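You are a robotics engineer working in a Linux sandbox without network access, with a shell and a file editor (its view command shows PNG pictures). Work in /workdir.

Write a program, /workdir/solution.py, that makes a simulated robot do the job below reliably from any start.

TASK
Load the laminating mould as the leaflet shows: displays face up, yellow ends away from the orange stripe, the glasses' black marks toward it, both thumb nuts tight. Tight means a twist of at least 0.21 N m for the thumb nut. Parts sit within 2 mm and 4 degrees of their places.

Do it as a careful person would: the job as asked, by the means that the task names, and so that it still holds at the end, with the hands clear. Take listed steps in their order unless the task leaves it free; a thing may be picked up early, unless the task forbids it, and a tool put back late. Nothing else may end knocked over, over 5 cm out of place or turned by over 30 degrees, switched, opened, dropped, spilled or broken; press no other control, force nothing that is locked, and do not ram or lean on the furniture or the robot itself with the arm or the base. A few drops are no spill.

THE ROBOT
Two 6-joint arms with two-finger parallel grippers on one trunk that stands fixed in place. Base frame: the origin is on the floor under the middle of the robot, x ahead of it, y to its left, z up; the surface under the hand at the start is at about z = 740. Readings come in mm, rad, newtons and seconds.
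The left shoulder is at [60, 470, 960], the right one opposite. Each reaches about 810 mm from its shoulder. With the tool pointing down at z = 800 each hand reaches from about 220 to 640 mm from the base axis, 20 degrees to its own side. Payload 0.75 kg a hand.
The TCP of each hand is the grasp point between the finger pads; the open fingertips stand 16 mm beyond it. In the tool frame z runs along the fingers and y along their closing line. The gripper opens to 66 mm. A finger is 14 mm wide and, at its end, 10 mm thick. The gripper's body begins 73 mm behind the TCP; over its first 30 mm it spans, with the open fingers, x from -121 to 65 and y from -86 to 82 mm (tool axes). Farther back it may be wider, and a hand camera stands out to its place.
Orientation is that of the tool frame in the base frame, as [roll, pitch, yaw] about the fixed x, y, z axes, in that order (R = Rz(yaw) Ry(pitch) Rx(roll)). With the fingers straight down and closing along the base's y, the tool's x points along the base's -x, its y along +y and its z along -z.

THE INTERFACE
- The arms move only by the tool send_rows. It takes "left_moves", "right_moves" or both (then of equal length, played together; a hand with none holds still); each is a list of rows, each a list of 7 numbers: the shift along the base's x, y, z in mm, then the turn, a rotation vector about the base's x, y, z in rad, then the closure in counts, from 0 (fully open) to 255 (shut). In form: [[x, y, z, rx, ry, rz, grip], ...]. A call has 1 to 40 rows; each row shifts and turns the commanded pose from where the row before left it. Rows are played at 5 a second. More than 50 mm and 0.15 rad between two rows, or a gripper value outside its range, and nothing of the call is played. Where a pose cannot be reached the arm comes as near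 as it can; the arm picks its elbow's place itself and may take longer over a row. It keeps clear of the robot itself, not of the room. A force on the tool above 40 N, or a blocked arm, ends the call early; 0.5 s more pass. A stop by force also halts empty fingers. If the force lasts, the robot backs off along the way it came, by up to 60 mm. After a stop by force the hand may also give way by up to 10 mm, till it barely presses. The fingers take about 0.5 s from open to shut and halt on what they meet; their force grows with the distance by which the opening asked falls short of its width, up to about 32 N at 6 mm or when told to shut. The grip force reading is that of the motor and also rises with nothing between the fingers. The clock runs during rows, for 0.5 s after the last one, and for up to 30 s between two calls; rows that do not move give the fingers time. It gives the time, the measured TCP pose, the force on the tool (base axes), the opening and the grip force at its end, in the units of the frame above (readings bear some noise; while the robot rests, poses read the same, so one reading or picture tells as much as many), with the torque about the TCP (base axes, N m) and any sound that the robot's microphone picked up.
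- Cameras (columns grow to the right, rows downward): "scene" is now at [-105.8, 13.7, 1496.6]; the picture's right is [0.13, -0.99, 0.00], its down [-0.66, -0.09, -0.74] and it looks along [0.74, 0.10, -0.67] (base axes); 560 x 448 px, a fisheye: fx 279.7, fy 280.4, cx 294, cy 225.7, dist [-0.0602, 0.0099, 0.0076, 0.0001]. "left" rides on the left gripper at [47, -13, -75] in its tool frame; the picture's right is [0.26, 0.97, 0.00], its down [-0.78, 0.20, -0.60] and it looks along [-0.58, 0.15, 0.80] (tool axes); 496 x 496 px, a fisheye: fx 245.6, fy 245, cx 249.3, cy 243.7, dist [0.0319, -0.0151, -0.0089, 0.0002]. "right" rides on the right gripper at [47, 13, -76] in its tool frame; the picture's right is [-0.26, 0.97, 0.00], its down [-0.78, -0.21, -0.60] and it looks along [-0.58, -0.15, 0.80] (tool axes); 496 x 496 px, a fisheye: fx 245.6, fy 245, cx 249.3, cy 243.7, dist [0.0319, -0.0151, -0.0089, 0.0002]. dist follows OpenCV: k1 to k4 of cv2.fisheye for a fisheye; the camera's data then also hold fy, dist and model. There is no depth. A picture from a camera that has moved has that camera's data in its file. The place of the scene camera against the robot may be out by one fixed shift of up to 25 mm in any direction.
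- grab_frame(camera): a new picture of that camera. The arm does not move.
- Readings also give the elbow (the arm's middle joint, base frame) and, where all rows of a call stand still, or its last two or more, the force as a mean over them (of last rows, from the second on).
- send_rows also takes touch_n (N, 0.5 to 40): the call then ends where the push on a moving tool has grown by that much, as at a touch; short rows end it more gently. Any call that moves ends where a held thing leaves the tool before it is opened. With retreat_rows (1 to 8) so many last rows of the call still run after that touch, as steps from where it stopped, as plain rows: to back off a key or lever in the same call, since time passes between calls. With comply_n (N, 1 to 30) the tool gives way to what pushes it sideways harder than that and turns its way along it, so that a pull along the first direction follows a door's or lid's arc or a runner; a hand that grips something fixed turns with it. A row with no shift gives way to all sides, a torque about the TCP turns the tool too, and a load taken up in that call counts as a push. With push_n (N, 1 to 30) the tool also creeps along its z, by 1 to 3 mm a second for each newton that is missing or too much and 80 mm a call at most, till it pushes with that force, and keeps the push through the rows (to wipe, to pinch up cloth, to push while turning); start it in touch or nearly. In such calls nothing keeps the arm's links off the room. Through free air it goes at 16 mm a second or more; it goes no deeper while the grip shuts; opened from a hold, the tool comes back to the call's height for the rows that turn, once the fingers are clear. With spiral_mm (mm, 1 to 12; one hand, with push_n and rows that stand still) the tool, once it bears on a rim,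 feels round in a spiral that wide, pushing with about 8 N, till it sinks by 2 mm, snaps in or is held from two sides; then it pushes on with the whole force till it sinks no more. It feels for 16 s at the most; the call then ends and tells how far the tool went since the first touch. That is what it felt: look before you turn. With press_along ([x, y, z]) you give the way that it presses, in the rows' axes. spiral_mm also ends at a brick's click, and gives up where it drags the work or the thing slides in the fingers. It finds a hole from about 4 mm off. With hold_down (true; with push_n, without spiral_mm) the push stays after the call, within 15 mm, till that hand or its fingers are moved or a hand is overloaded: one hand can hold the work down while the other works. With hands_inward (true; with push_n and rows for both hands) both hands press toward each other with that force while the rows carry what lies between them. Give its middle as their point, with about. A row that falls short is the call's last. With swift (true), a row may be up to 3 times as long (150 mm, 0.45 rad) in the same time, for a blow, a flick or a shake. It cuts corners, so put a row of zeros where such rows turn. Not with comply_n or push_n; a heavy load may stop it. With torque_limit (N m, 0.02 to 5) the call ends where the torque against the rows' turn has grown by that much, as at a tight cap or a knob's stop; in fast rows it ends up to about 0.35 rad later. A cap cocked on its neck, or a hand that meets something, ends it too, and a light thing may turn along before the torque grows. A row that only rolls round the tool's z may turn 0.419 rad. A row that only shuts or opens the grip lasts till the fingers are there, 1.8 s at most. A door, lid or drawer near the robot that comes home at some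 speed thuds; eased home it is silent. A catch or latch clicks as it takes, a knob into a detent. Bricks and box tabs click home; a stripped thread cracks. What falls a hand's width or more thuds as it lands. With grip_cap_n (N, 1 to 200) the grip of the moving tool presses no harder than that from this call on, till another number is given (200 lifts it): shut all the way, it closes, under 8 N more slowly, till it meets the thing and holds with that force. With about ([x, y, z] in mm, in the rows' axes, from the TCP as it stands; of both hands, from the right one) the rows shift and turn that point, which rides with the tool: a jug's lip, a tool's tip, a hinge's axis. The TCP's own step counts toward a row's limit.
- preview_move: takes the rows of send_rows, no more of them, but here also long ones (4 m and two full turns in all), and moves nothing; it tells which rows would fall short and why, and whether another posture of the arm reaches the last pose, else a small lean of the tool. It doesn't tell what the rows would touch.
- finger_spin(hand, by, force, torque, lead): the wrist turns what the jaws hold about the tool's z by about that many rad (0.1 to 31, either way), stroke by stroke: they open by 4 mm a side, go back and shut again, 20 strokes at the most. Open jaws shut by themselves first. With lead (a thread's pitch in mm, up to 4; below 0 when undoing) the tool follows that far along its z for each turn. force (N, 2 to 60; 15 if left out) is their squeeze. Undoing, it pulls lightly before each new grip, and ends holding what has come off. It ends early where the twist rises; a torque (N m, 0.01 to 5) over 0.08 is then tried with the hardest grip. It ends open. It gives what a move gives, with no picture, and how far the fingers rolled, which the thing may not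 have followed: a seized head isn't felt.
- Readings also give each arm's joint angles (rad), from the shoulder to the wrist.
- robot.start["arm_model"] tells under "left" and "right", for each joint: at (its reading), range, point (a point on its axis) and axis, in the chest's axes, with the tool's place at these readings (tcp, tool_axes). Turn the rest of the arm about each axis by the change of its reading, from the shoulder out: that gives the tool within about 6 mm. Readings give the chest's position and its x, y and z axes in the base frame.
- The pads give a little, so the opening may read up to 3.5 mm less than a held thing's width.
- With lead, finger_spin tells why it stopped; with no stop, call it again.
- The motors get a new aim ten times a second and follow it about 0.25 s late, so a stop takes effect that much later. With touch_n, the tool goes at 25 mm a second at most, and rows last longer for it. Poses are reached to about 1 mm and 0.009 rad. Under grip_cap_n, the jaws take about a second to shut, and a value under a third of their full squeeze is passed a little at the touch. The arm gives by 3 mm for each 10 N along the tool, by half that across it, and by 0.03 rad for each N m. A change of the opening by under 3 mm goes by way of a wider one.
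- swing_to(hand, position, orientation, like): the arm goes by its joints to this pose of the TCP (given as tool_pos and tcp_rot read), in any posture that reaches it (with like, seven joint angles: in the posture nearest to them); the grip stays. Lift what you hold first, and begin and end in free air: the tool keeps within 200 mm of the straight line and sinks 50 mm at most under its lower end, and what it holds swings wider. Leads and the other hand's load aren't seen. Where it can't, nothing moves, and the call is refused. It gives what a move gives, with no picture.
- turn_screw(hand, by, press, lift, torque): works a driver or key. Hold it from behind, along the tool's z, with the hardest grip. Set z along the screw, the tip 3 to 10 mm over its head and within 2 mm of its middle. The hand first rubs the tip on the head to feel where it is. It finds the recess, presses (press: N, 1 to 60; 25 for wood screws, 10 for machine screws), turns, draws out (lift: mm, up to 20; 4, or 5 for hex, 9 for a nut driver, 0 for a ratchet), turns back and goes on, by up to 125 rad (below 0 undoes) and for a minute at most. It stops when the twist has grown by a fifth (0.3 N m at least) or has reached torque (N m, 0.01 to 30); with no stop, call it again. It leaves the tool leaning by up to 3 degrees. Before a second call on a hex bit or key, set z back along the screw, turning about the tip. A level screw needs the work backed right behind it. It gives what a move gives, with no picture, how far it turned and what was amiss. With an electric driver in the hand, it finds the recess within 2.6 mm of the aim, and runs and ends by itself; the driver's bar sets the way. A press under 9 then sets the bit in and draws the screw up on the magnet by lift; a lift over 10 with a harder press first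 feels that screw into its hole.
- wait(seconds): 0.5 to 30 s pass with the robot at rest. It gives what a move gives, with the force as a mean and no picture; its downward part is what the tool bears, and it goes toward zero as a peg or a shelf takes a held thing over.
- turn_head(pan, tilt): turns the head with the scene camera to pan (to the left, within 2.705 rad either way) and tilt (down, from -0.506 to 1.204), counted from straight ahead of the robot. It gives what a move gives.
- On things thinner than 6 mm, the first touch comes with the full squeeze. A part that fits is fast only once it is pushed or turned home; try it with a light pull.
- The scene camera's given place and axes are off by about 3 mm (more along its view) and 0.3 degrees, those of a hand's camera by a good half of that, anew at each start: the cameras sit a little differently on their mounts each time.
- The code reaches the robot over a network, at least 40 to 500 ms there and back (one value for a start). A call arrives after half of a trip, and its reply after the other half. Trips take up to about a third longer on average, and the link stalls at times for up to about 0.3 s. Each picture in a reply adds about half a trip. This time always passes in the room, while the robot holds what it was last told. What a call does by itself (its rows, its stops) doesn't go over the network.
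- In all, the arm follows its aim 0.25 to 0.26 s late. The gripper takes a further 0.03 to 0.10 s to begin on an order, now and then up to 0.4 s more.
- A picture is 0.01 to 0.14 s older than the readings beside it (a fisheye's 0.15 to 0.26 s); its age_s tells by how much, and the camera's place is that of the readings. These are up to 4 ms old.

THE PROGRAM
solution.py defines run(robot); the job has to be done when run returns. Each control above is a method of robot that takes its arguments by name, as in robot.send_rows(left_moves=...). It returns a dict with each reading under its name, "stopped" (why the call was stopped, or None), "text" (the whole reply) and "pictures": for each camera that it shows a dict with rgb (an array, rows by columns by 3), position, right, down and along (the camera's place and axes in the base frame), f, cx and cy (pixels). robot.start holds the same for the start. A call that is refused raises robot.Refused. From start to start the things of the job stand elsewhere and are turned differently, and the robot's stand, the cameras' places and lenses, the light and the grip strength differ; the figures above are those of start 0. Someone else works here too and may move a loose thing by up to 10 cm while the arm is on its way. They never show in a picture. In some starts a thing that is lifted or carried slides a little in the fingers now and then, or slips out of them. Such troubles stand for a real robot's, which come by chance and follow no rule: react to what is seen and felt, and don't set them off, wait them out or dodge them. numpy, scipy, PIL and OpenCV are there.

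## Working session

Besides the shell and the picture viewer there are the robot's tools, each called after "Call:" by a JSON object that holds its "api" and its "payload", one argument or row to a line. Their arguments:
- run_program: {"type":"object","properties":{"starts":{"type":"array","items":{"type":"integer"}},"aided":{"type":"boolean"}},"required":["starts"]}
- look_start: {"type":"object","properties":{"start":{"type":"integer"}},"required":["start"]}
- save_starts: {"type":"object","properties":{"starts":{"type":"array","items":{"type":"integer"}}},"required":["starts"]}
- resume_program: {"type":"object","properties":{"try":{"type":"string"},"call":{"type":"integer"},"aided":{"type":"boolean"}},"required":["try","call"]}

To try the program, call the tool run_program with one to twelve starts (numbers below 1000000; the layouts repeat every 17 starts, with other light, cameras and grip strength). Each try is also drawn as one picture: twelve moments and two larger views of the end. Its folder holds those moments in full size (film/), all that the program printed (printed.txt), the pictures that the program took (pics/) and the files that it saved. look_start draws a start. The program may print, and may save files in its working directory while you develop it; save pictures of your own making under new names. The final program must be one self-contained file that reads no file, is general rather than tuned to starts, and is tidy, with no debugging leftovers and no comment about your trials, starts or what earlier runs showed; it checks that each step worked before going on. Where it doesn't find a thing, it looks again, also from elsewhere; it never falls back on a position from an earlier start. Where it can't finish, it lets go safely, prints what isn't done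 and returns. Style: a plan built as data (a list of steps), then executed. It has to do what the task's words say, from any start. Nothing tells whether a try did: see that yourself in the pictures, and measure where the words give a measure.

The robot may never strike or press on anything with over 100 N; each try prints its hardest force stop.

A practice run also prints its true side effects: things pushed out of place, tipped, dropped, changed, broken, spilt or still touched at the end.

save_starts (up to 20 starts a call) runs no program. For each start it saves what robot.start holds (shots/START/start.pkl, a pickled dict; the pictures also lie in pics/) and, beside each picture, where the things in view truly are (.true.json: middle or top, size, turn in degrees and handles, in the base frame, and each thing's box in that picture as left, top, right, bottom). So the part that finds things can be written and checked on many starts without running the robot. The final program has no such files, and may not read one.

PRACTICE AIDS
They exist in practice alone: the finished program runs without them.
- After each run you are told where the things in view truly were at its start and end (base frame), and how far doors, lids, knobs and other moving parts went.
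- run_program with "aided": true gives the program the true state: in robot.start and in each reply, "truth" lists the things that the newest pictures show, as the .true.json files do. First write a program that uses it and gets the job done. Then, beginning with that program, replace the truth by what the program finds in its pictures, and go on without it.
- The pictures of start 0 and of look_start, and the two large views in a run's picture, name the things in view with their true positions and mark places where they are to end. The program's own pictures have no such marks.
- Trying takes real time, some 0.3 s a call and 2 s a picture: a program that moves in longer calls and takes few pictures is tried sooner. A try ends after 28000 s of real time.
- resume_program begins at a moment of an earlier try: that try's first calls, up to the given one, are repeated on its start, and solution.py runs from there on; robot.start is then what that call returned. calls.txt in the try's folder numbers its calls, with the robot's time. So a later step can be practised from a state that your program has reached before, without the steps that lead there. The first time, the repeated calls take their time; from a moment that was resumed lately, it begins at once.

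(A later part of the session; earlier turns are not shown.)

```bash
cd /workdir && cat src/10_math.py src/20_solids.py src/25_parts.py
```

```text
import functools
import itertools
from dataclasses import dataclass, field

import cv2
import numpy as np
from scipy.spatial.transform import Rotation

TABLE, OPEN = 740.0, 66.0
HANDS = ("left", "right")
DOWN = np.diag([-1.0, 1.0, -1.0])


# ---------------------------------------------------------------- rigid motions

def rot(v):
    return cv2.Rodrigues(np.array(v, float))[0]


def rotvec(R):
    return Rotation.from_matrix(R).as_rotvec()


def pose(R=None, p=(0, 0, 0)):
    T = np.eye(4)
    if R is not None:
        T[:3, :3] = R
    T[:3, 3] = p
    return T


def shift(x=0.0, y=0.0, z=0.0):
    return pose(None, (x, y, z))


def flat(x, y, z, yaw=0.0):
    return pose(rot((0, 0, yaw)), (x, y, z))


def inv(T):
    return pose(T[:3, :3].T, -T[:3, :3].T @ T[:3, 3])


def apply(T, points):
    return np.asarray(points, float) @ T[:3, :3].T + T[:3, 3]


def nudge(d):
    """The pose made of the shift d[:3] and the turn d[3:]."""
    return pose(rot(d[3:]), d[:3])


def between(A, B):
    """The d for which A @ nudge(d) is B."""
    D = inv(A) @ B
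    return np.r_[D[:3, 3], rotvec(D[:3, :3])]


def adjoint(T):
    """Carries a small nudge of the frame T over to the frame in which T is given."""
    R = T[:3, :3]
    return np.block([[R, np.cross(T[:3, 3], R.T).T], [np.zeros((3, 3)), R]])


def yaw_of(T):
    return np.arctan2(T[1, 0], T[0, 0])


def tilt_of(T):
    return np.arccos(np.clip(T[2, 2], -1, 1))


def wrap(angle):
    return (angle + np.pi) % (2 * np.pi) - np.pi


def unit(v):
    return v / np.maximum(np.linalg.norm(v, axis=-1, keepdims=True), 1e-9)


def norm(v):
    return np.linalg.norm(v, axis=-1)


def spread(mm, degrees):
    """Covariance of a pose from its standard deviations."""
    return np.diag(np.r_[np.ones(3) * mm, np.radians(np.ones(3) * degrees)] ** 2)


# ---------------------------------------------------------------- solid models

# What rises from outside to inside at an edge: any colour, or one mix of red, green and blue.
ANY, RED, BLUE, YELLOW, LIGHT, DARK = range(6)
MIXES = np.array([[0, 0, 0], [1, -1, 0], [-1.5, 0, 1.5], [0.75, 0.75, -1.5], [0.2, 0.3, 0.5], [-0.33, -0.33, -0.33]], np.float32)


def rect(x0, x1, y0, y1):
    return np.array([[x0, y0], [x1, y0], [x1, y1], [x0, y1]], float)


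def disc(x, y, radius, sides=16):
    a = np.arange(sides) * 2 * np.pi / sides
    return np.c_[x + radius * np.cos(a), y + radius * np.sin(a)]


def rounded(hx, hy, radius, steps=4, x=0.0, y=0.0):
    """Outline of a rectangle with round corners, anticlockwise."""
    points = []
    for k, (sx, sy) in enumerate(((1, 1), (-1, 1), (-1, -1), (1, -1))):
        for a in (k + np.arange(steps + 1) / steps) * np.pi / 2:
            points.append([x + sx * (hx - radius) + radius * np.cos(a),
                           y + sy * (hy - radius) + radius * np.sin(a)])
    return np.array(points)


def at_height(outline, z):
    return np.c_[outline, np.full(len(outline), float(z))]


class Solid:
    """A convex body between two outlines. Its edges are (from, to, normal, normal, outline only, cue)."""

    def __init__(self, low, z0, z1, high=None, edges="top side foot", cue=ANY):
        a, b = at_height(low, z0), at_height(low if high is None else high, z1)
        a2, b2 = np.roll(a, -1, 0), np.roll(b, -1, 0)
        sides = unit(np.cross(b2 - a, b - a2))
        sides *= np.sign(((a - np.r_[a, b].mean(0)) * sides).sum(1))[:, None]
        up = np.array([0, 0, 1.0])
        self.points = np.r_[a, b]
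        normals = np.r_[sides, [up, -up]]
        self.planes = np.c_[normals, (self.points @ normals.T).max(0)]
        self.edges = []
        for i, n in enumerate(sides):
            if "top" in edges or "rim" in edges:
                self.edges.append((b[i], b2[i], up, n, "rim" in edges, cue))
            if "foot" in edges:
                self.edges.append((a[i], a2[i], -up, n, False, cue))
            if "side" in edges:
                self.edges.append((a[i], b[i], sides[i - 1], n, sides[i - 1] @ n > 0.6, cue))


def drawn(outline, z, cue=ANY, sides=None):
    """Edges of a mark on a level face."""
    p, up = at_height(outline, z), np.array([0, 0, 1.0])
    return [(p[i], p[(i + 1) % len(p)], up, up, False, cue) for i in sides or range(len(p))]


class Shape:
    """Solids and marks, with sample points along their edges."""

    def __init__(self, solids, marks=(), step=2.0, counts=None):
        self.solids = solids
        self.planes = np.vstack([s.planes for s in solids])
        self.starts = np.cumsum([0] + [len(s.planes) for s in solids[:-1]])
        self.corners = np.vstack([s.points for s in solids])
        self.centre = (self.corners.min(0) + self.corners.max(0)) / 2
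        self.radius = norm(self.corners - self.centre).max()
        edges = [e for s in solids for e in s.edges] + list(marks)
        if not edges:
            return
        a, b, n1, n2, outline = (np.array([e[k] for e in edges]) for k in range(5))
        self.counts = np.ceil(norm(b - a) / step).astype(int) if counts is None else counts
        self.edge = np.repeat(np.arange(len(edges)), self.counts)
        t = np.concatenate([(np.arange(n) + 0.5) / n for n in self.counts])
        i = self.edge
        self.points = a[i] + t[:, None] * (b - a)[i]
        self.along = unit(b - a)[i]
        self.length = (norm(b - a) / self.counts)[i]
        self.n1, self.n2, self.outline = n1[i], n2[i], outline[i]
        self.cue = np.array([e[5] for e in edges])[i]
        self.marked = (self.n1 * self.n2).sum(1) > 0.9999
        self.outward = unit(np.where(self.marked[:, None], np.cross(self.along, self.n1), self.n1 + self.n2))
        into1, into2 = np.cross(self.along, self.n1), np.cross(self.along, self.n2)
        into1 *= -np.sign((into1 * self.n2).sum(1))[:, None]
        into2 *= -np.sign((into2 * self.n1).sum(1))[:, None]
        covered = [self.depth(self.points + 0.2 * (n + into)) > 0 for n, into in ((self.n1, into1), (self.n2, into2))]
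        beyond = [self.depth(self.points - 0.2 * (n + into)) > 0 for n, into in ((self.n1, into1), (self.n2, into2))]
        standing = self.depth(self.points + 0.2 * self.outward) > 0
        seam = (covered[0] & beyond[1] | covered[1] & beyond[0]) & ~standing
        self.real = self.marked | ~(seam | covered[0] & covered[1])
        self.hollow = standing & ~self.marked

    def depth(self, points):
        """How far each point lies inside the body (negative outside)."""
        out = points @ self.planes[:, :3].T - self.planes[:, 3]
        return -np.maximum.reduceat(out, self.starts, axis=1).min(1)

    def hides(self, eye, points, margin=-0.1):
        """Whether the body, grown by the margin, lies between the eye and each point."""
        room = self.planes[:, 3] + margin - self.planes[:, :3] @ eye
        slope = (points - eye) @ self.planes[:, :3].T
        t = room / np.where(np.abs(slope) < 1e-9, 1e-9, slope)
        enter = np.maximum.reduceat(np.where(slope < 0, t, 0), self.starts, axis=1)
        leave = np.minimum.reduceat(np.where(slope >= 0, t, 1), self.starts, axis=1)
        return (enter < np.minimum(leave, 1)).any(1)

    def visible(self, eye):
        """Indices of the edge samples that face the eye and that the body itself does not hide."""
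        sight = unit(eye - self.points)
        f1, f2 = (sight * self.n1).sum(1), (sight * self.n2).sum(1)
        facing = np.where(self.hollow, (f1 > 0) | (f2 > 0), np.where(self.outline, f1 * f2 < 0, (f1 > 0) | (f2 > 0)))
        i = np.flatnonzero(self.real & facing)
        return i[~self.hides(eye, self.points[i])]


# ---------------------------------------------------------------- the parts (mm; z = 0 is the underside)

# The mould's x runs along its long side, its y toward the orange stripe.
DECK, BED, BAY, PIN_Y, STUD_X, STUD_TOP = 14.0, 24.0, 48.0, 70.35, 104.0, 53.0


def mould_shape():
    solids = [Solid(rect(-119, 119, -84.2, 84.2), 3.3, DECK, cue=BLUE)]
    for side in (-1, 1):
        x = side * BAY
        solids.append(Solid(rect(x - 24.9, x + 24.9, -55.9, 55.9), DECK, BED))
        solids.append(Solid(disc(side * STUD_X, 0, 3.95), DECK, 52.5, edges="rim side foot"))
        for pin in itertools.product((x - 22, x + 22), (-PIN_Y, PIN_Y)):
            solids.append(Solid(disc(*pin, 2.95, 12), DECK, 22.5, edges="side foot"))
            solids.append(Solid(disc(*pin, 2.95, 12), 22.5, 26.5, disc(*pin, 1.2, 12), edges="side rim"))
    return Shape(solids, drawn(rect(-119, 119, 79, 84.2), DECK, YELLOW, [0]))


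def guide_shape():
    """The origin lies between the two holes; the arms point along y."""
    solids = [Solid(rect(-37, 37, -7, 7.2), 0, 18.6, cue=LIGHT),
              Solid(rect(-29.4, 29.4, 2.8, 7.2), 18.6, 21.6, rect(-29.4, 29.4, 2.8, 3.55))]
    for side in (-1, 1):
        arm, ridge = (rect(*sorted((side * inner, side * 37)), 7.2, 21.1) for inner in (29.4, 31.8))
        solids += [Solid(arm, 0, 18.6, cue=LIGHT), Solid(arm, 18.6, 21.7, ridge, cue=LIGHT)]
    return Shape(solids, drawn(disc(-22, 0, 3.43), 18.6, DARK) + drawn(disc(22, 0, 3.43), 18.6, DARK), step=1.5)


def plate_shape():
    solids = [Solid(rect(-118, 118, -62, 62), 6, 12, cue=BLUE, edges="top side"),
              Solid(rounded(9.7, 31.8, 2, 2), 12, 37.8, edges="rim foot", cue=DARK)]
    solids += [Solid(rect(x - 27, x + 27, -54, 54), 0, 6, edges="") for x in (-BAY, BAY)]
    return Shape(solids, drawn(disc(-STUD_X, 0, 4.84), 12) + drawn(disc(STUD_X, 0, 4.84), 12))


def nut_shape():
    solids = [Solid(disc(0, 0, 15, 12), 4.7, 16, cue=YELLOW), Solid(disc(0, 0, 8, 12), 0, 4.7, edges="")]
    return Shape(solids, drawn(disc(0, 0, 4.5, 12), 16, DARK), step=1.5)


def rest_shape():
    ribs = [Solid(rect(x - 16.5, x + 16.5, -45, 45), 3.5, 11) for x in 88.5 * (np.arange(6) - 2.5)]
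    return Shape([Solid(rect(-258, 258, -55, 55), 0, 3.5, cue=BLUE, edges="top")] + ribs, step=3.0)


def pad_shape():
    return Shape([Solid(SHEET, 0, 4, edges="rim foot", cue=RED)], step=1.5)


def display_shape():
    """The yellow end lies toward -y."""
    marks = drawn(rounded(28, 62.3, 5.3), 2, DARK) + drawn(rect(-15.3, 15.3, -62.4, -54.8), 2, YELLOW)
    return Shape([Solid(SHEET, 0, 2, edges="")], marks + drawn(disc(0, 55.5, 2.1, 8), 2, LIGHT), step=1.5)


def glass_shape():
    """The black mark lies toward +y."""
    marks = drawn(rect(-25.6, 25.6, -50.3, 50.5), 1, DARK) + drawn(rect(-6.7, 6.7, 55.6, 58), 1, DARK)
    return Shape([Solid(SHEET, 0, 1, edges="rim", cue=LIGHT)], marks, step=1.5)


def board_shape():
    """A leaflet board. Its foot runs along x and it leans back toward y."""
    foot = rect(-211.5, 211.5, 0, 2)
    return Shape([Solid(foot, 2, 284, foot + [0, 155], cue=LIGHT)], step=5.0)


def swatch(x, y, z, cue, contrast, beside):
    """A mark that tells one end from the other: points on it, points beside it, and how they differ."""
    on = np.array([[u, y, z] for u in x])
    return on, on + beside, MIXES[cue] / contrast


@dataclass(eq=False)
class Kind:
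    name: str
    shape: Shape
    count: int
    level: float            # the height of the edges by which it is found
    repeats: int = 1        # how often it looks the same in one turn
    mark: tuple = None

    @property
    def height(self):
        return self.shape.corners[:, 2].max()


SHEET = rounded(29, 63, 6.4)
BOARD = Kind("leaflet", board_shape(), 1, 2.0)
REST = Kind("sheet rest", rest_shape(), 1, 7.0, 2)
MOULD = Kind("mould", mould_shape(), 1, DECK, mark=swatch(range(-110, 111, 20), 81.6, DECK, RED, 20, (0, -12, 0)))
GUIDE = Kind("end guide", guide_shape(), 4, 18.6)
PAD = Kind("pad", pad_shape(), 2, 4.0, 2)
DISPLAY = Kind("display", display_shape(), 2, 2.0, mark=swatch(range(-12, 13, 4), -58.6, 2, YELLOW, 60, (0, 9, 0)))
GLASS = Kind("glass", glass_shape(), 2, 1.0, mark=swatch(range(-4, 5, 2), 56.8, 1, DARK, 50, (14, 0, 0)))
PLATE = Kind("press plate", plate_shape(), 1, 12.0, 2)
NUT = Kind("thumb nut", nut_shape(), 2, 16.0, 12)
SHEETS = (PAD, DISPLAY, GLASS)
HALF_TURN = flat(0, 0, 0, np.pi)
```

```bash
cd /workdir && cat src/30_view.py src/32_fingers.py src/35_fit.py src/37_find.py
```

```text
# ---------------------------------------------------------------- pictures

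class Image:
    """Colours, and where they show the table and not the robot."""

    def __init__(self, rgb, clear):
        self.rgb, self.clear = rgb, clear

    @property
    @functools.lru_cache(6)
    def smooth(self):
        return cv2.GaussianBlur(self.rgb.astype(np.float32), (0, 0), 0.6)

    def sample(self, pixels):
        grid = pixels.reshape(len(pixels), -1, 2).astype(np.float32)
        return cv2.remap(self.smooth, grid, None, cv2.INTER_LINEAR).reshape(pixels.shape[:-1] + (3,))

    def shows(self, pixels):
        h, w = self.clear.shape
        ij = np.rint(pixels).astype(int)
        return self.clear[np.clip(ij[..., 1], 0, h - 1), np.clip(ij[..., 0], 0, w - 1)] > 0

    @functools.lru_cache(16)
    def ridges(self, cue):
        """The pixels that lie on edges, with their strength and their inward direction."""
        gx, gy = (cv2.Sobel(self.smooth, cv2.CV_32F, a, b) / 8 for a, b in ((1, 0), (0, 1)))
        if cue == ANY:
            xx, yy, xy = ((a * b) @ np.full(3, 1 / 3, np.float32) for a, b in ((gx, gx), (gy, gy), (gx, gy)))
            size, angle = np.sqrt(xx + yy), 0.5 * np.arctan2(2 * xy, xx - yy)
        else:
            gx, gy = gx @ MIXES[cue], gy @ MIXES[cue]
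            size, angle = np.hypot(gx, gy), np.arctan2(gy, gx)
        x, y = np.meshgrid(*(np.arange(n, dtype=np.float32) for n in size.shape[::-1]))
        ridge = (self.clear > 0) & (size > 1.2)
        for s in (1, -1):
            ridge &= size >= cv2.remap(size, x + s * np.cos(angle), y + s * np.sin(angle), cv2.INTER_LINEAR)
        return np.nonzero(ridge), size[ridge] ** 2 / (size[ridge] ** 2 + 4.0 ** 2), angle[ridge]

    @functools.lru_cache(10)
    def edge_maps(self, cue, blur):
        """For each of 16 inward directions, how near each pixel lies to an edge of that direction (0 to 255)."""
        where, strength, angle = self.ridges(cue)
        count = 8 if cue == ANY else 16
        maps, layer = [], np.zeros(self.clear.shape, np.float32)
        for k in range(count):
            off = np.abs((angle * 8 / np.pi - k + count / 2) % count - count / 2)
            layer[where] = strength * np.clip(2.2 - 1.57 * off, 0, 1)
            maps.append(cv2.convertScaleAbs(cv2.GaussianBlur(layer, (0, 0), blur), alpha=255 * 2.5 * blur))
        return np.array(maps * (16 // count))


class View(Image):
    """One picture, with its lens. T is the camera's pose as read; camera() gives it as believed."""

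    def __init__(self, picture, camera=None):
        rgb = np.asarray(picture["rgb"])
        super().__init__(rgb, np.zeros(rgb.shape[:2], np.uint8))
        self.camera = camera
        self.f = np.array([picture["f"], picture["fy"]], float)
        self.c = np.array([picture["cx"], picture["cy"]], float)
        self.k = np.array(picture["dist"], float)
        axes = np.array([picture["right"], picture["down"], picture["along"]]).T
        self.T = pose(Rotation.from_matrix(axes).as_matrix(), picture["position"])
        lit = cv2.convexHull(cv2.findNonZero(cv2.medianBlur((rgb.max(2) > 40).astype(np.uint8), 5)))
        cv2.circle(self.clear, tuple(int(v) for v in self.c), int(norm(lit[:, 0] - self.c).max()) - 4, 1, -1)
        self.clear[:3] = self.clear[-3:] = self.clear[:, :3] = self.clear[:, -3:] = 0

    def bend(self, angle):
        a = angle * angle
        return angle * (1 + a * (self.k[0] + a * (self.k[1] + a * (self.k[2] + a * self.k[3]))))

    def project(self, points):
        """Pixels of points that are given in the camera's frame."""
        r = np.maximum(np.hypot(points[..., 0], points[..., 1]), 1e-9)
        scale = self.bend(np.minimum(np.arctan2(r, points[..., 2]), 1.45)) / r
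        return points[..., :2] * scale[..., None] * self.f + self.c

    def locate(self, points):
        """Pixels of points that are given in the base frame."""
        return self.project(apply(inv(self.camera()[0]), points))

    def from_above(self, low, high, z, cell):
        """The level z between two corners as seen from above: columns run along x, rows along y."""
        x, y = np.meshgrid(np.arange(low[0], high[0], cell), np.arange(low[1], high[1], cell))
        pixels = self.locate(np.dstack([x, y, np.full_like(x, z)]))
        clear = cv2.erode(self.shows(pixels).astype(np.uint8), np.ones((3, 3), np.uint8))
        return Image(cv2.remap(self.rgb, pixels.astype(np.float32), None, cv2.INTER_LINEAR), clear)

# ---------------------------------------------------------------- the gripper

# One finger in the tool frame, y counted outward from its half of the opening.
TIP_FRONT, TIP_BACK = np.array([9.3, 0.5, 18.1]), np.array([-0.7, 0.1, 17.0])
ROOT_BACK, RIDGE_FRONT = np.array([-26.2, 7.1, -53.6]), np.array([17.4, 20.8, -24.8])
FINGER_PARTS = [
    np.array([TIP_FRONT, TIP_BACK, TIP_FRONT + [0, 1, 0], TIP_BACK + [0, 1.5, 0], RIDGE_FRONT, ROOT_BACK,
              [18, 4, -25], [19, 26, -34], [19, 5, -54], [19, 28, -54], [-25, 28, -54], [-25, 7, -58]]),
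    np.array([[19 + 10.5 * np.cos(a), y, -47 + 10.5 * np.sin(a)] for a in np.arange(12) * np.pi / 6 for y in (6, 28)]),
    np.array(list(itertools.product((-20, 19.5), (6.5, 31), (-73, -52))), float),
]


def on_finger(points, side, gap):
    return points * [1, side, 1] + [0, side * gap / 2, 0]


def mask_gripper(view, eye, gap):
    """Takes the gripper out of a hand camera's picture; eye is the camera's pose in the tool frame."""
    covered = np.zeros_like(view.clear)
    for part in FINGER_PARTS:
        pairs = np.array(list(itertools.combinations(part, 2)))
        for side in (1, -1):
            cloud = pairs[:, :1] + np.linspace(0, 1, 7)[:, None] * (pairs[:, 1:] - pairs[:, :1])
            pixels = view.project(apply(inv(eye), on_finger(cloud.reshape(-1, 3), side, gap)))
            cv2.fillConvexPoly(covered, cv2.convexHull(np.rint(pixels).astype(np.int32)), 1)
    a = np.linspace(0.5, 1.5, 40) * np.pi
    rail = view.project(np.c_[np.cos(a), np.sin(a), np.full(40, 0.05)] @ eye[:3, :3])
    cv2.fillPoly(covered, [np.rint(np.r_[rail, rail[::-1] + [0, 900]]).astype(np.int32)], 1)
    view.clear[cv2.dilate(covered, np.ones((9, 9), np.uint8)) > 0] = 0


def finger_lines(gap):
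    """The sharp edges of both fingers, as a shape in the tool frame."""
    marks = []
    for side in (1, -1):
        for a, b, t0, t1 in ((TIP_FRONT, TIP_BACK, 0.2, 0.8), (TIP_BACK, ROOT_BACK, 0.03, 0.9), (TIP_FRONT, RIDGE_FRONT, 0.05, 0.75)):
            ends = on_finger(np.array([a + t0 * (b - a), a + t1 * (b - a)]), side, gap)
            facing = unit(np.array([47, 0, -75]) - ends[0])
            marks.append((*ends, facing, facing, False, ANY))
    return Shape([Solid(rect(-1, 1, -1, 1), -300, -299, edges="")], marks, step=1.0)


# ---------------------------------------------------------------- fitting a shape to a picture

def unhidden(view, points, blockers):
    """Which of the points, given in the camera's frame, the picture shows."""
    keep = view.shows(view.project(points))
    for body, place, margin, beyond in blockers:
        back = inv(place)
        keep[keep] = ~body.hides(back[:3, 3], apply(back, points[keep] * (1 + beyond)), margin)
    return keep


class Edges:
    """The edge samples of a shape as they should appear, for its pose T in the camera's frame."""

    def __init__(self, view, shape, T, blockers=(), most=700):
        eye = inv(T)[:3, 3]
        i = shape.visible(eye)
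        points = apply(T, shape.points[i])
        pixels = view.project(points)
        pick = np.flatnonzero(unhidden(view, points, blockers))
        stride = max(1.0, len(pick) / most)
        pick = pick[(np.arange(int(len(pick) / stride)) * stride).astype(int)]
        self.index = i = i[pick]
        self.pixels, points = pixels[pick], points[pick]
        moved = np.stack([view.project(points + 0.01 * axis) - self.pixels for axis in T[:3, :3].T], 2) / 0.01
        self.flow = np.concatenate([moved, np.cross(shape.points[i][:, None], moved)], 2)
        along = np.einsum("nij,nj->ni", moved, shape.along[i])
        self.weight = np.minimum(norm(along) * shape.length[i] * stride, 8.0)
        self.along = unit(along)
        self.inward = self.along[:, ::-1] * [1, -1]
        outward = np.einsum("nij,nj->ni", moved, shape.outward[i])
        self.inward *= np.where((outward * self.inward).sum(1) > 0, -1, 1)[:, None]
        self.J = np.einsum("ni,nij->nj", self.inward, self.flow)
        sight = eye - shape.points[i]
        outline = (sight * shape.n1[i]).sum(1) * (sight * shape.n2[i]).sum(1) < 0
        self.cue = np.where(outline | shape.marked[i], shape.cue[i], ANY)

    def find(self, view, reach):
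        """Offset and strength of the likeliest edge of the picture across each sample."""
        s = np.arange(-reach - 0.75, reach + 0.76, 0.25)
        line = self.pixels[:, None] + s[:, None] * self.inward[:, None]
        profile = sum(view.sample(line + k * self.along[:, None]) for k in (-1, 0, 1)) / 3
        step, s = profile[:, 4:] - profile[:, :-4], s[3:-3]
        size = np.where(self.cue[:, None] == ANY, norm(step) / 1.73, np.einsum("nkc,nc->nk", step, MIXES[self.cue]))
        a, b, c = size[:, :-2], size[:, 1:-1], size[:, 2:]
        rank = np.where((b >= a) & (b > c) & (b > 1.5), np.sqrt(np.abs(b)) * np.exp(-(s / reach) ** 2), 0)
        best = np.arange(len(rank)), rank.argmax(1)
        a, b, c = a[best], b[best], c[best]
        offset = s[best[1]] + 0.25 * np.clip(0.5 * (a - c) / np.minimum(a - 2 * b + c, -1e-6), -1, 1)
        return offset, np.where(rank[best] > 0, b * b / (b * b + 5.0 ** 2), 0)


@dataclass
class Fit:
    T: np.ndarray           # pose in the camera's frame
    info: np.ndarray        # inverse covariance that the picture alone gives
    share: float            # part of the expected edges that was found
    support: float          # their length in pixels
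    cost: float             # squared distance from the prior, in standard deviations


def search(view, shape, T, cov, blockers, keep=3):
    """The few poses near T at which the shape's edges lie best on those of the picture."""
    e = Edges(view, shape, T, blockers, most=220)
    if len(e.index) < 8:
        return []
    random = np.random.default_rng(0)
    stiffness = e.J.T @ e.J / len(e.J)
    wander = np.sqrt(np.trace(stiffness @ cov))
    if wander < 1.0:
        return [T]
    prior = np.linalg.inv(cov)
    facing = np.rint(np.arctan2(e.inward[:, 1], e.inward[:, 0]) * 8 / np.pi).astype(int) % 16
    weight = e.weight / e.weight.sum() / 255
    flow = e.flow.astype(np.float32)
    height, width = view.clear.shape

    def score(d, blur):
        d = d.astype(np.float32)
        x = np.clip(e.pixels[:, 0] + d @ flow[:, 0].T + 0.5, 0, width - 1).astype(int)
        y = np.clip(e.pixels[:, 1] + d @ flow[:, 1].T + 0.5, 0, height - 1).astype(int)
        total = -0.004 * ((d @ prior) * d).sum(1)
        for cue in np.unique(e.cue):
            k = e.cue == cue
            total += view.edge_maps(cue, blur)[facing[k], y[:, k], x[:, k]] @ weight[k]
        return total

    def distinct(d, blur, count):
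        d = d[np.argsort(-score(d, blur))[:400]]
        chosen = []
        while len(d) and len(chosen) < count:
            chosen.append(d[0])
            d = d[(((d - d[0]) @ stiffness) * (d - d[0])).sum(1) > (0.6 * blur) ** 2]
        return np.array(chosen)

    blurs = [b for b in (5.0, 2.5, 1.3) if b < max(wander, 1.4)]
    d = random.standard_normal((int(np.clip(300 * wander, 600, 4000)), 6)) @ np.linalg.cholesky(cov).T * 1.2
    d[0] = 0
    for blur, count in zip(blurs, (24, 12, 8)[-len(blurs):]):
        d = distinct(d, blur, count)
        for size in (1.0, 0.7, 0.5, 0.35):
            steps = np.linalg.cholesky(np.linalg.inv(prior + 6 * stiffness / (size * 1.5 * blur) ** 2))
            tries = d[:, None] + random.standard_normal((len(d), 40, 6)) @ steps.T
            tries[:, 0] = d
            d = tries[np.arange(len(d)), score(tries.reshape(-1, 6), blur).reshape(len(d), -1).argmax(1)]
    return [T @ nudge(x) for x in distinct(d, 1.3, keep)]


def refine(view, shape, T, start, cov, blockers):
    """Draws the pose from start onto the nearest edges; T and cov are the prior."""
    prior, now = np.linalg.inv(cov), start
    for reach in (4.0, 3.0, 2.0, 1.5):
        e = Edges(view, shape, now, blockers)
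        if len(e.index) < 8:
            return None
        offset, strength = e.find(view, reach)
        trust = e.weight / (3.0 + e.weight.sum() / 150) / 0.3 ** 2
        d, back = np.zeros(6), between(now, T)
        for _ in range(4):
            close = 1 / (1 + ((offset - e.J @ d) / (0.3 * reach)) ** 2)
            w = strength * close * trust
            info = e.J.T @ (e.J * w[:, None])
            d = np.linalg.solve(info + prior, e.J.T @ (w * offset) + prior @ back)
        now = now @ nudge(d)
    found = (strength * np.exp(-((offset - e.J @ d) / 1.0) ** 2) * e.weight).sum()
    back = between(T, now)
    return Fit(now, info, found / e.weight.sum(), found, back @ prior @ back)


def fit(view, shape, T, cov, blockers=()):
    """The best pose of the shape near T, or None where too little of it is in the picture."""
    fits = [refine(view, shape, T, start, cov, blockers) for start in search(view, shape, T, cov, blockers)]
    return max((f for f in fits if f), key=lambda f: f.share - 0.003 * f.cost, default=None)


# ---------------------------------------------------------------- finding shapes anywhere on the table

@functools.cache
def stencil(kind):
    """Samples of the edges that a thing shows from above: places, inward directions and cues."""
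    shape = kind.shape
    i = shape.visible(np.array([0, 0, 1e4]))
    i = i[(np.abs(shape.points[i, 2] - kind.level) < 4.5) & (np.abs(shape.along[i, 2]) < 0.1)]
    run = np.cumsum(shape.length[i])
    i = i[np.searchsorted(run, (np.arange(90) + 0.5) * run[-1] / 90)]
    return shape.points[i, :2], np.arctan2(-shape.outward[i, 1], -shape.outward[i, 0]), shape.cue[i]


def candidates(view, kind, low, high, floor, cell, count, turned=None):
    """The poses between two corners, standing at the height floor, at which a thing may lie in the picture."""
    points, inward, cues = stencil(kind)
    rim = int(norm(points).max() / cell) + 2
    plan = view.from_above(low - rim * cell, high + rim * cell, floor + kind.level, cell)
    height, width = np.array(plan.clear.shape) - 2 * rim
    best, yaws = np.zeros((height, width), np.uint16), np.zeros((height, width))
    for yaw in np.arange(*turned or (0, 2 * np.pi / kind.repeats), min(2.4 / rim, 0.17)):
        total = np.zeros_like(best)
        cells = np.rint(points @ turns(2, yaw)[:2, :2].T / cell).astype(int) + rim
        for (x, y), k, cue in zip(cells, np.rint((inward + yaw) * 8 / np.pi).astype(int) % 16, cues):
            total += plan.edge_maps(cue, 1.3)[k, y:y + height, x:x + width]
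        yaws[total > best] = yaw
        np.maximum(best, total, out=best)
    rows, columns = np.nonzero((best == cv2.dilate(best, np.ones((7, 7), np.uint8))) & (best > 0.15 * 255 * len(points)))
    found = [(best[r, c] / 255 / len(points), flat(*(low + cell * np.array([c, r])), floor, yaws[r, c])) for r, c in zip(rows, columns)]
    return sorted(found, key=lambda f: -f[0])[:count]


def facing(view, kind, T, blockers=()):
    """From 2, if the thing's mark is at the end where the pose T has it, to -2, if it is at the other."""
    on, beside, mix = kind.mark
    verdict = 0.0
    for sign, end in ((1, T), (-1, T @ HALF_TURN)):
        a, b = apply(end, on), apply(end, beside)
        keep = unhidden(view, a, blockers) & unhidden(view, b, blockers)
        if keep.sum() >= 3:
            near = np.array([view.project(apply(end, on[keep] + [0, y, 0])) for y in (-1.2, 0, 1.2)])
            contrast = np.median((view.sample(near) @ mix).max(0) - view.sample(view.project(b[keep])) @ mix)
            verdict += sign * np.clip(2 * contrast - 1, -1, 1)
    return verdict
```

```bash
cd /workdir && cat src/40_linkage.py src/45_belief.py src/50_arm.py
```

```text
# ---------------------------------------------------------------- the arms' geometry

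def turns(axis, angles):
    """Rotation matrices about one base axis, for an array of angles."""
    i, j = (axis + 1) % 3, (axis + 2) % 3
    R = np.zeros(np.shape(angles) + (3, 3))
    R[..., axis, axis] = 1
    R[..., i, i] = R[..., j, j] = np.cos(angles)
    R[..., j, i] = np.sin(angles)
    R[..., i, j] = -R[..., j, i]
    return R


def poses(R, p):
    T = np.zeros(np.shape(R)[:-2] + (4, 4))
    T[..., :3, :3], T[..., :3, 3], T[..., 3, 3] = R, p, 1
    return T


class Linkage:
    """Waist, shoulder, elbow and a wrist whose three axes meet. Works on arrays of postures."""

    def __init__(self, model, chest):
        self.used = [i for i, (low, high) in enumerate(model["range"]) if high > low]
        self.low, self.high = np.array(model["range"])[self.used].T
        _, shoulder, elbow, _, wrist, _ = np.array(model["point"])[self.used]
        self.shoulder = shoulder + chest
        self.upper, self.fore, self.hand = norm(elbow - shoulder), norm(wrist - elbow), norm(model["tcp"] - wrist)
        self.signs = np.where([1, 0, 0, 1, 0, 1], -np.sign(model["axis"][0][2]), 1)
        q = self.angles(model["at"])
        heading = rot((0, 0, q[0])) @ (elbow - shoulder)
        self.crook = np.arctan2(heading[0], heading[2]) - q[1]

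    def angles(self, readings):
        """The readings, counted alike for both arms."""
        return np.array(readings)[self.used] * self.signs

    def chain(self, q):
        """The tool's pose, and a point on each joint's axis with that axis."""
        q = np.moveaxis(q, -1, 0)
        waist = turns(2, -q[0])
        fore = waist @ turns(1, q[1] + q[2])
        rolled = fore @ turns(2, -q[3])
        R = rolled @ turns(1, q[4]) @ turns(2, -q[5])
        elbow = self.shoulder + self.upper * (waist @ turns(1, q[1] + self.crook))[..., 2]
        wrist = elbow + self.fore * fore[..., 2]
        shoulder = np.broadcast_to(self.shoulder, wrist.shape)
        points = np.stack([shoulder, shoulder, elbow, wrist, wrist, wrist], -2)
        axes = np.stack([-waist[..., 2], waist[..., 1], waist[..., 1], -fore[..., 2], rolled[..., 1], -R[..., 2]], -2)
        return poses(R, wrist + self.hand * R[..., 2]), points, axes

    def tool(self, q):
        return self.chain(q)[0]

    def jacobian(self, q):
        """How the tool is nudged, in its own frame, by each joint."""
        T, points, axes = self.chain(q)
        return np.r_[T[:3, :3].T @ np.cross(axes, T[:3, 3] - points).T, T[:3, :3].T @ axes.T]

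    def weight(self, q):
        """Roughly the torque (N m) of the arm's own weight on each joint."""
        T, points, axes = self.chain(q)
        shoulder, elbow, wrist = points[..., 1, :], points[..., 2, :], points[..., 3, :]
        masses = ((2, (shoulder + elbow) / 2, 0.8), (3, (elbow + wrist) / 2, 0.7), (6, wrist + 90 * T[..., :3, 2], 0.8))
        torque = np.zeros(np.shape(q))
        for joints, centre, kg in masses:
            moment = np.cross(centre[..., None, :] - points, [0, 0, -0.00981 * kg])
            torque[..., :joints] += (moment * axes).sum(-1)[..., :joints]
        return torque

    def solve(self, T):
        """Joint angles for tool poses, with the elbow up and the wrist bent down."""
        d = T[..., :3, 3] - self.hand * T[..., :3, 2] - self.shoulder
        span = norm(d)
        bend = np.arccos(np.clip((span ** 2 - self.upper ** 2 - self.fore ** 2) / (2 * self.upper * self.fore), -1, 1))
        lift = np.arctan2(self.fore * np.sin(bend), self.upper + self.fore * np.cos(bend))
        upper = np.arctan2(norm(d[..., :2]), d[..., 2]) - lift
        waist = -np.arctan2(d[..., 1], d[..., 0])
        W = np.swapaxes(turns(2, -waist) @ turns(1, upper + bend), -1, -2) @ T[..., :3, :3]
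        return np.stack([waist, upper - self.crook, bend + self.crook, -np.arctan2(W[..., 1, 2], W[..., 0, 2]),
                         np.arccos(np.clip(W[..., 2, 2], -1, 1)), -np.arctan2(W[..., 2, 1], -W[..., 2, 0])], -1)

    def room(self, q):
        """How far (rad) a posture stays from the joints' ends, the straight elbow and the straight wrist."""
        low = np.maximum(self.low + 0.03, [-2, -2, self.crook + 0.15, -2.2, 0.2, -4])
        high = np.minimum(self.high - [0.03, 0.012, 0.3, 0.03, 0.05, 0.03], [2, 4, 4, 2.2, 4, 4])
        return np.minimum(q - low, high - q).min(-1)

# ---------------------------------------------------------------- what is known, and how well

class Belief:
    """One Gaussian over the errors of the arms and cameras and the poses of the things."""

    def __init__(self):
        self.cov = np.zeros((0, 0))
        self.members = []

    def enrol(self, member, cov):
        member.slot = np.arange(len(cov)) + len(self.cov)
        self.cov = np.pad(self.cov, (0, len(cov)))
        self.members.append(member)
        self.reset(member.slot, cov)

    def reset(self, slot, cov):
        self.cov[slot] = self.cov[:, slot] = 0
        self.loosen(slot, cov)

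    def loosen(self, slot, cov):
        self.cov[np.ix_(slot, slot)] += cov

    def step(self, frame, local, slot=None):
        """A frame within a frame. Each is a pose, and how the errors nudge it."""
        J = adjoint(inv(local)) @ frame[1]
        if slot is not None:
            J[:, slot] += np.eye(6)
        return frame[0] @ local, J

    def base(self):
        return np.eye(4), np.zeros((6, len(self.cov)))

    def relative(self, outer, inner):
        """The pose of one frame in another, how the errors nudge it, and its covariance."""
        (A, Ja), (B, Jb) = outer(), inner()
        T = inv(A) @ B
        H = Jb - adjoint(inv(T)) @ Ja
        return T, H, H @ self.cov @ H.T + spread(0.02, 0.005)

    def learn(self, outer, inner, T, info, noise):
        """Takes in a fit: T is the pose found under this belief widened by noise, info what the picture added."""
        now, H, cov = self.relative(outer, inner)
        T = now @ nudge(cov @ np.linalg.solve(cov + noise, between(now, T)))
        for _ in range(3):
            now, H, cov = self.relative(outer, inner)
            change = self.cov @ H.T @ np.linalg.solve(cov, between(now, T))
            for member in self.members:
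                member.correct(change[member.slot])
        link = self.cov @ H.T
        self.cov -= link @ np.linalg.solve(np.eye(6) + info @ (cov + noise), info) @ link.T
        self.cov = (self.cov + self.cov.T) / 2

    def measure(self, outer, inner, T, cov):
        """Takes in that one frame stands at T in the other, give or take cov."""
        now, _, prior = self.relative(outer, inner)
        found = now @ nudge(prior @ np.linalg.solve(prior + cov, between(now, T)))
        self.learn(outer, inner, found, np.linalg.inv(cov), 0)


class Thing:
    """A thing on the table. Its pose is kept in the frame of what carries it: the table, the mould or a hand."""

    def __init__(self, belief, kind, T, cov):
        self.belief, self.kind, self.shape = belief, kind, kind.shape
        self.carrier, self.local = None, T
        belief.enrol(self, cov)

    def correct(self, d):
        self.local = self.local @ nudge(d)

    def frame(self):
        return self.belief.step(self.carrier.frame() if self.carrier else self.belief.base(), self.local, self.slot)

    @property
    def T(self):
        return self.carrier.T @ self.local if self.carrier else self.local

    def hand_to(self, carrier):
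        self.local, H, _ = self.belief.relative(carrier.frame if carrier else self.belief.base, self.frame)
        self.carrier, cov = carrier, self.belief.cov
        cov[self.slot] = H @ cov
        cov[:, self.slot] = cov @ H.T

    def loosen(self, mm, degrees):
        self.belief.loosen(self.slot, spread(mm, degrees))

    def put(self, local, mm, degrees):
        self.local = local
        self.belief.reset(self.slot, spread(mm, degrees))

# ---------------------------------------------------------------- driving an arm

class Servo:
    """Learns how far the command has to lead the joints, for their sag and their friction."""

    def __init__(self, linkage, q):
        self.linkage = linkage
        self.sag = -np.array([0, 3.2, 3.0, 12.0, 10.0, 0]) / 1000
        self.band = np.array([5.3, 12.5, 6.2, 2.6, 2.3, 5.3]) / 1000
        self.aim = self.command(q, 0)
        self.cov = np.diag(np.r_[np.zeros(6), 0.3 * self.sag, 0.2 * self.band + 0.0005] ** 2)
        self.doubt(4.0)

    def doubt(self, mm):
        self.cov[:6, :6] += spread(mm, mm / 7)

    def command(self, q, ways):
        """The pose to ask for, so that the joints get to q, each moving its way (-1, 0 or 1)."""
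        c = np.clip(q + self.sag * self.linkage.weight(q) + self.band * ways, self.linkage.low, self.linkage.high - 0.004)
        return self.linkage.tool(c)

    def learn(self, aim, q, ways):
        """Compares the joints with the command that led them there."""
        weight, c = self.linkage.weight(q), self.linkage.solve(aim)
        axes = np.eye(6)
        axes[:3, :3] = aim[:3, :3].T
        joints = np.linalg.solve(self.linkage.jacobian(c), axes)
        H = np.c_[-joints, np.diag(weight), np.diag(ways)]
        miss = c - q - self.sag * weight - self.band * ways
        noise = np.diag(np.where(ways == 0, self.band + 0.001, 0.0013) ** 2) + joints @ spread(0.6, 0.14) @ joints.T
        if miss @ np.linalg.solve(H @ self.cov @ H.T + noise, miss) > 20:
            self.doubt(3.0)
        gain = self.cov @ H.T @ np.linalg.inv(H @ self.cov @ H.T + noise)
        self.cov -= gain @ H @ self.cov
        d = gain @ miss
        self.aim = pose(self.aim[:3, :3] @ rot(d[3:6]), self.aim[:3, 3] + d[:3])
        self.sag, self.band = self.sag + d[6:12], np.maximum(self.band + d[12:], 0.001)


class Arm:
    """One arm with its hand and camera. Poses are true ones, postures are readings."""

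    PLAY = np.diag((np.array([0.8, 0.8, 1.0, 1.5, 1.5, 1.5]) / 1000) ** 2)

    def __init__(self, robot, hand, belief):
        self.robot, self.hand, self.belief = robot, hand, belief
        start = robot.start
        self.linkage = Linkage(start["arm_model"][hand], np.round(np.array(start["chest position"]), -1))
        self.read(start)
        self.servo = Servo(self.linkage, self.q)
        self.grip, self.load = 0, None
        side = np.sign(self.linkage.shoulder[1])
        self.parked = self.linkage.solve(pose(rot((0, 0, 0.5 * side)) @ DOWN, self.linkage.shoulder + [210, 130 * side, 60]))
        self.lens = View(start["pictures"][hand])
        self.eye = inv(self.linkage.tool(self.q)) @ self.lens.T
        # The errors: each joint's offset, its play just now, its give under the arm's weight; the camera's mount.
        self.error = np.zeros((3, 6))
        deviations = np.r_[[0.02, 0.02, 0.02, 0.04, 0.04, 0.04], np.zeros(6), [0, 0.001, 0.001, 0.01, 0.01, 0], [1.8, 1.8, 2.5], [0.005] * 3]
        belief.enrol(self, np.diag(deviations ** 2))
        belief.reset(self.slot[6:12], self.PLAY)
        self.find_fingers(self.lens)
        mask_gripper(self.lens, self.eye, OPEN)

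    def correct(self, d):
        self.error += d[:18].reshape(3, 6)
        self.eye = self.eye @ nudge(d[18:])

    def read(self, reply):
        self.q = self.linkage.angles(reply[self.hand + "_joint angles"])
        self.gap = reply[self.hand + "_finger_gap"]
        self.reply = reply

    def bias(self, q):
        return self.error[0] + self.error[2] * self.linkage.weight(q)

    def pose_at(self, q):
        return self.linkage.tool(q + self.bias(q))

    def solve(self, T):
        q = self.linkage.solve(T)
        return q - self.bias(q)

    def frame(self, earlier=None):
        """The tool's frame now, or in an earlier posture."""
        q, play = (self.q, 1) if earlier is None or earlier is self.q else (earlier, 0)
        q = q + self.bias(q) + play * self.error[1]
        J, joints = np.zeros((6, len(self.belief.cov))), self.linkage.jacobian(q)
        J[:, self.slot[:18]] = np.c_[joints, play * joints, joints * self.linkage.weight(q)]
        return self.linkage.tool(q), J

    def camera(self, earlier=None):
        return self.belief.step(self.frame(earlier), self.eye, self.slot[18:])

    @property
    def T(self):
        return self.frame()[0]

    def load_points(self):
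        """The outside of what the hand holds, in the tool frame."""
        return apply(self.load.local, skin(self.load.shape)) if self.load else None

    def find_fingers(self, view):
        """Learns how the camera sits on the hand from the fingers in its picture."""
        T, _, cov = self.belief.relative(self.camera, self.frame)
        found = fit(view, finger_lines(self.gap), T, cov + spread(0.3, 0.3))
        if found and found.share > 0.3:
            self.belief.learn(self.camera, self.frame, found.T, found.info, spread(0.3, 0.3))

    def picture(self):
        view = View(self.robot.grab_frame(camera=self.hand)["pictures"][self.hand], functools.partial(self.camera, self.q))
        mask_gripper(view, self.eye, self.gap)
        return view

    def send(self, aims, grips, **options):
        """Plays commanded poses. Tells whether all of them were played."""
        rows = []
        for aim, grip in zip(aims, grips):
            step = np.r_[aim[:3, 3] - self.servo.aim[:3, 3], rotvec(aim[:3, :3] @ self.servo.aim[:3, :3].T)]
            parts = int(max(norm(step[:3]) / 49, norm(step[3:]) / 0.148)) + 1
            rows += [[*(step / parts).tolist(), int(grip)]] * parts
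            self.servo.aim, self.grip = aim, grip
        for first in range(0, len(rows), 40):
            self.take(self.robot.send_rows(**{self.hand + "_moves": rows[first:first + 40]}, **options))
            if self.reply["stopped"] or "out of reach" in self.reply["text"]:
                self.lose_aim()
                return False
        return True

    def take(self, reply):
        before = self.q
        self.read(reply)
        moved = np.flatnonzero(np.abs(self.q - before) > 0.002)
        self.error[1, moved] = 0
        self.belief.reset(self.slot[6 + moved], self.PLAY[np.ix_(moved, moved)])
        self.servo.doubt(min(1.0, 0.1 + 1.5 * np.abs(self.q - before).max()))

    def lose_aim(self):
        self.servo.aim = self.linkage.tool(self.q)
        self.servo.doubt(6.0)

    def follow(self, path, pace, free=True):
        """Moves through the postures, at pace mm a row at the most and gently at both ends."""
        path = np.vstack([self.q, path])
        tools = self.linkage.tool(path)
        steps = np.maximum(norm(np.diff(tools[:, :3, 3], axis=0)), 330 * norm(np.diff(tools[:, :3, :3], axis=0)).max(1))
        run = np.r_[0, np.cumsum(steps + 1e-6)]
        marks, stride = [0.0], 0.0
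        while marks[-1] < run[-1]:
            stride = min(pace, 2.2 * stride + 6, 0.6 * (run[-1] - marks[-1]) + 1.5)
            marks.append(marks[-1] + stride)
        path = np.array([np.interp(marks, run, joint) for joint in path.T]).T
        recent = path[1:] - path[np.maximum(np.arange(len(path) - 1) - 2, 0)]
        ahead = path[np.minimum(np.arange(1, len(path)) + 2, len(path) - 1)] - path[:-1]
        ways = np.where(np.abs(ahead) > 0.004, np.sign(ahead), np.sign(recent) * (np.abs(recent) > 0.0012))
        aims = list(self.servo.command(path[1:], ways))
        lead = aims[-1]
        aims += [lead, self.servo.command(path[-1], 0)] if free else [lead]
        before = self.q
        played = self.send(aims, [self.grip] * len(aims))
        if played and free:
            self.servo.learn(lead, self.q, ways[-1] * (np.abs(self.q - before) > 0.001))
        return played

    def line(self, T):
        """Postures along the straight way to a pose."""
        start = self.pose_at(self.q)
        d = between(start, T)
        count = int(max(norm(d[:3]) / 5, norm(d[3:]) / 0.03)) + 1
        return self.solve(np.array([start @ nudge(d * (k + 1) / count) for k in range(count)]))

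    def settle(self, T, within=0.8, tries=3):
        """Brings the tool to a pose close by. Gives how far off it stays (mm, a turn counted at 60 mm)."""
        for attempt in range(tries + 1):
            d = between(self.T, T)
            off = np.hypot(norm(d[:3]), 60 * norm(d[3:]))
            if off < within or attempt == tries:
                return off
            self.follow(self.line(T) - self.error[1], 12)

    def jaws(self, gap, rows=2, **options):
        grip = round(255 * (1 - np.clip(gap / OPEN, 0, 1)))
        self.send([self.servo.aim] * rows, [grip] * rows, **options)


class Head:
    """The scene camera, whose place is out by one shift."""

    def __init__(self, robot, belief):
        self.robot, self.belief, self.error = robot, belief, np.zeros(6)
        belief.enrol(self, spread(13, 0.3))

    def correct(self, d):
        self.error += d

    def camera(self, T):
        J = np.zeros((6, len(self.belief.cov)))
        J[:, self.slot] = np.eye(6)
        J[:3, self.slot[:3]] = T[:3, :3].T
        return shift(*self.error[:3]) @ T @ pose(rot(self.error[3:])), J

    def picture(self, pan, tilt):
        self.robot.turn_head(pan=pan, tilt=tilt)
        self.robot.wait(seconds=0.5)
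        view = View(self.robot.grab_frame(camera="scene")["pictures"]["scene"])
        view.camera = functools.partial(self.camera, view.T)
        return view
```

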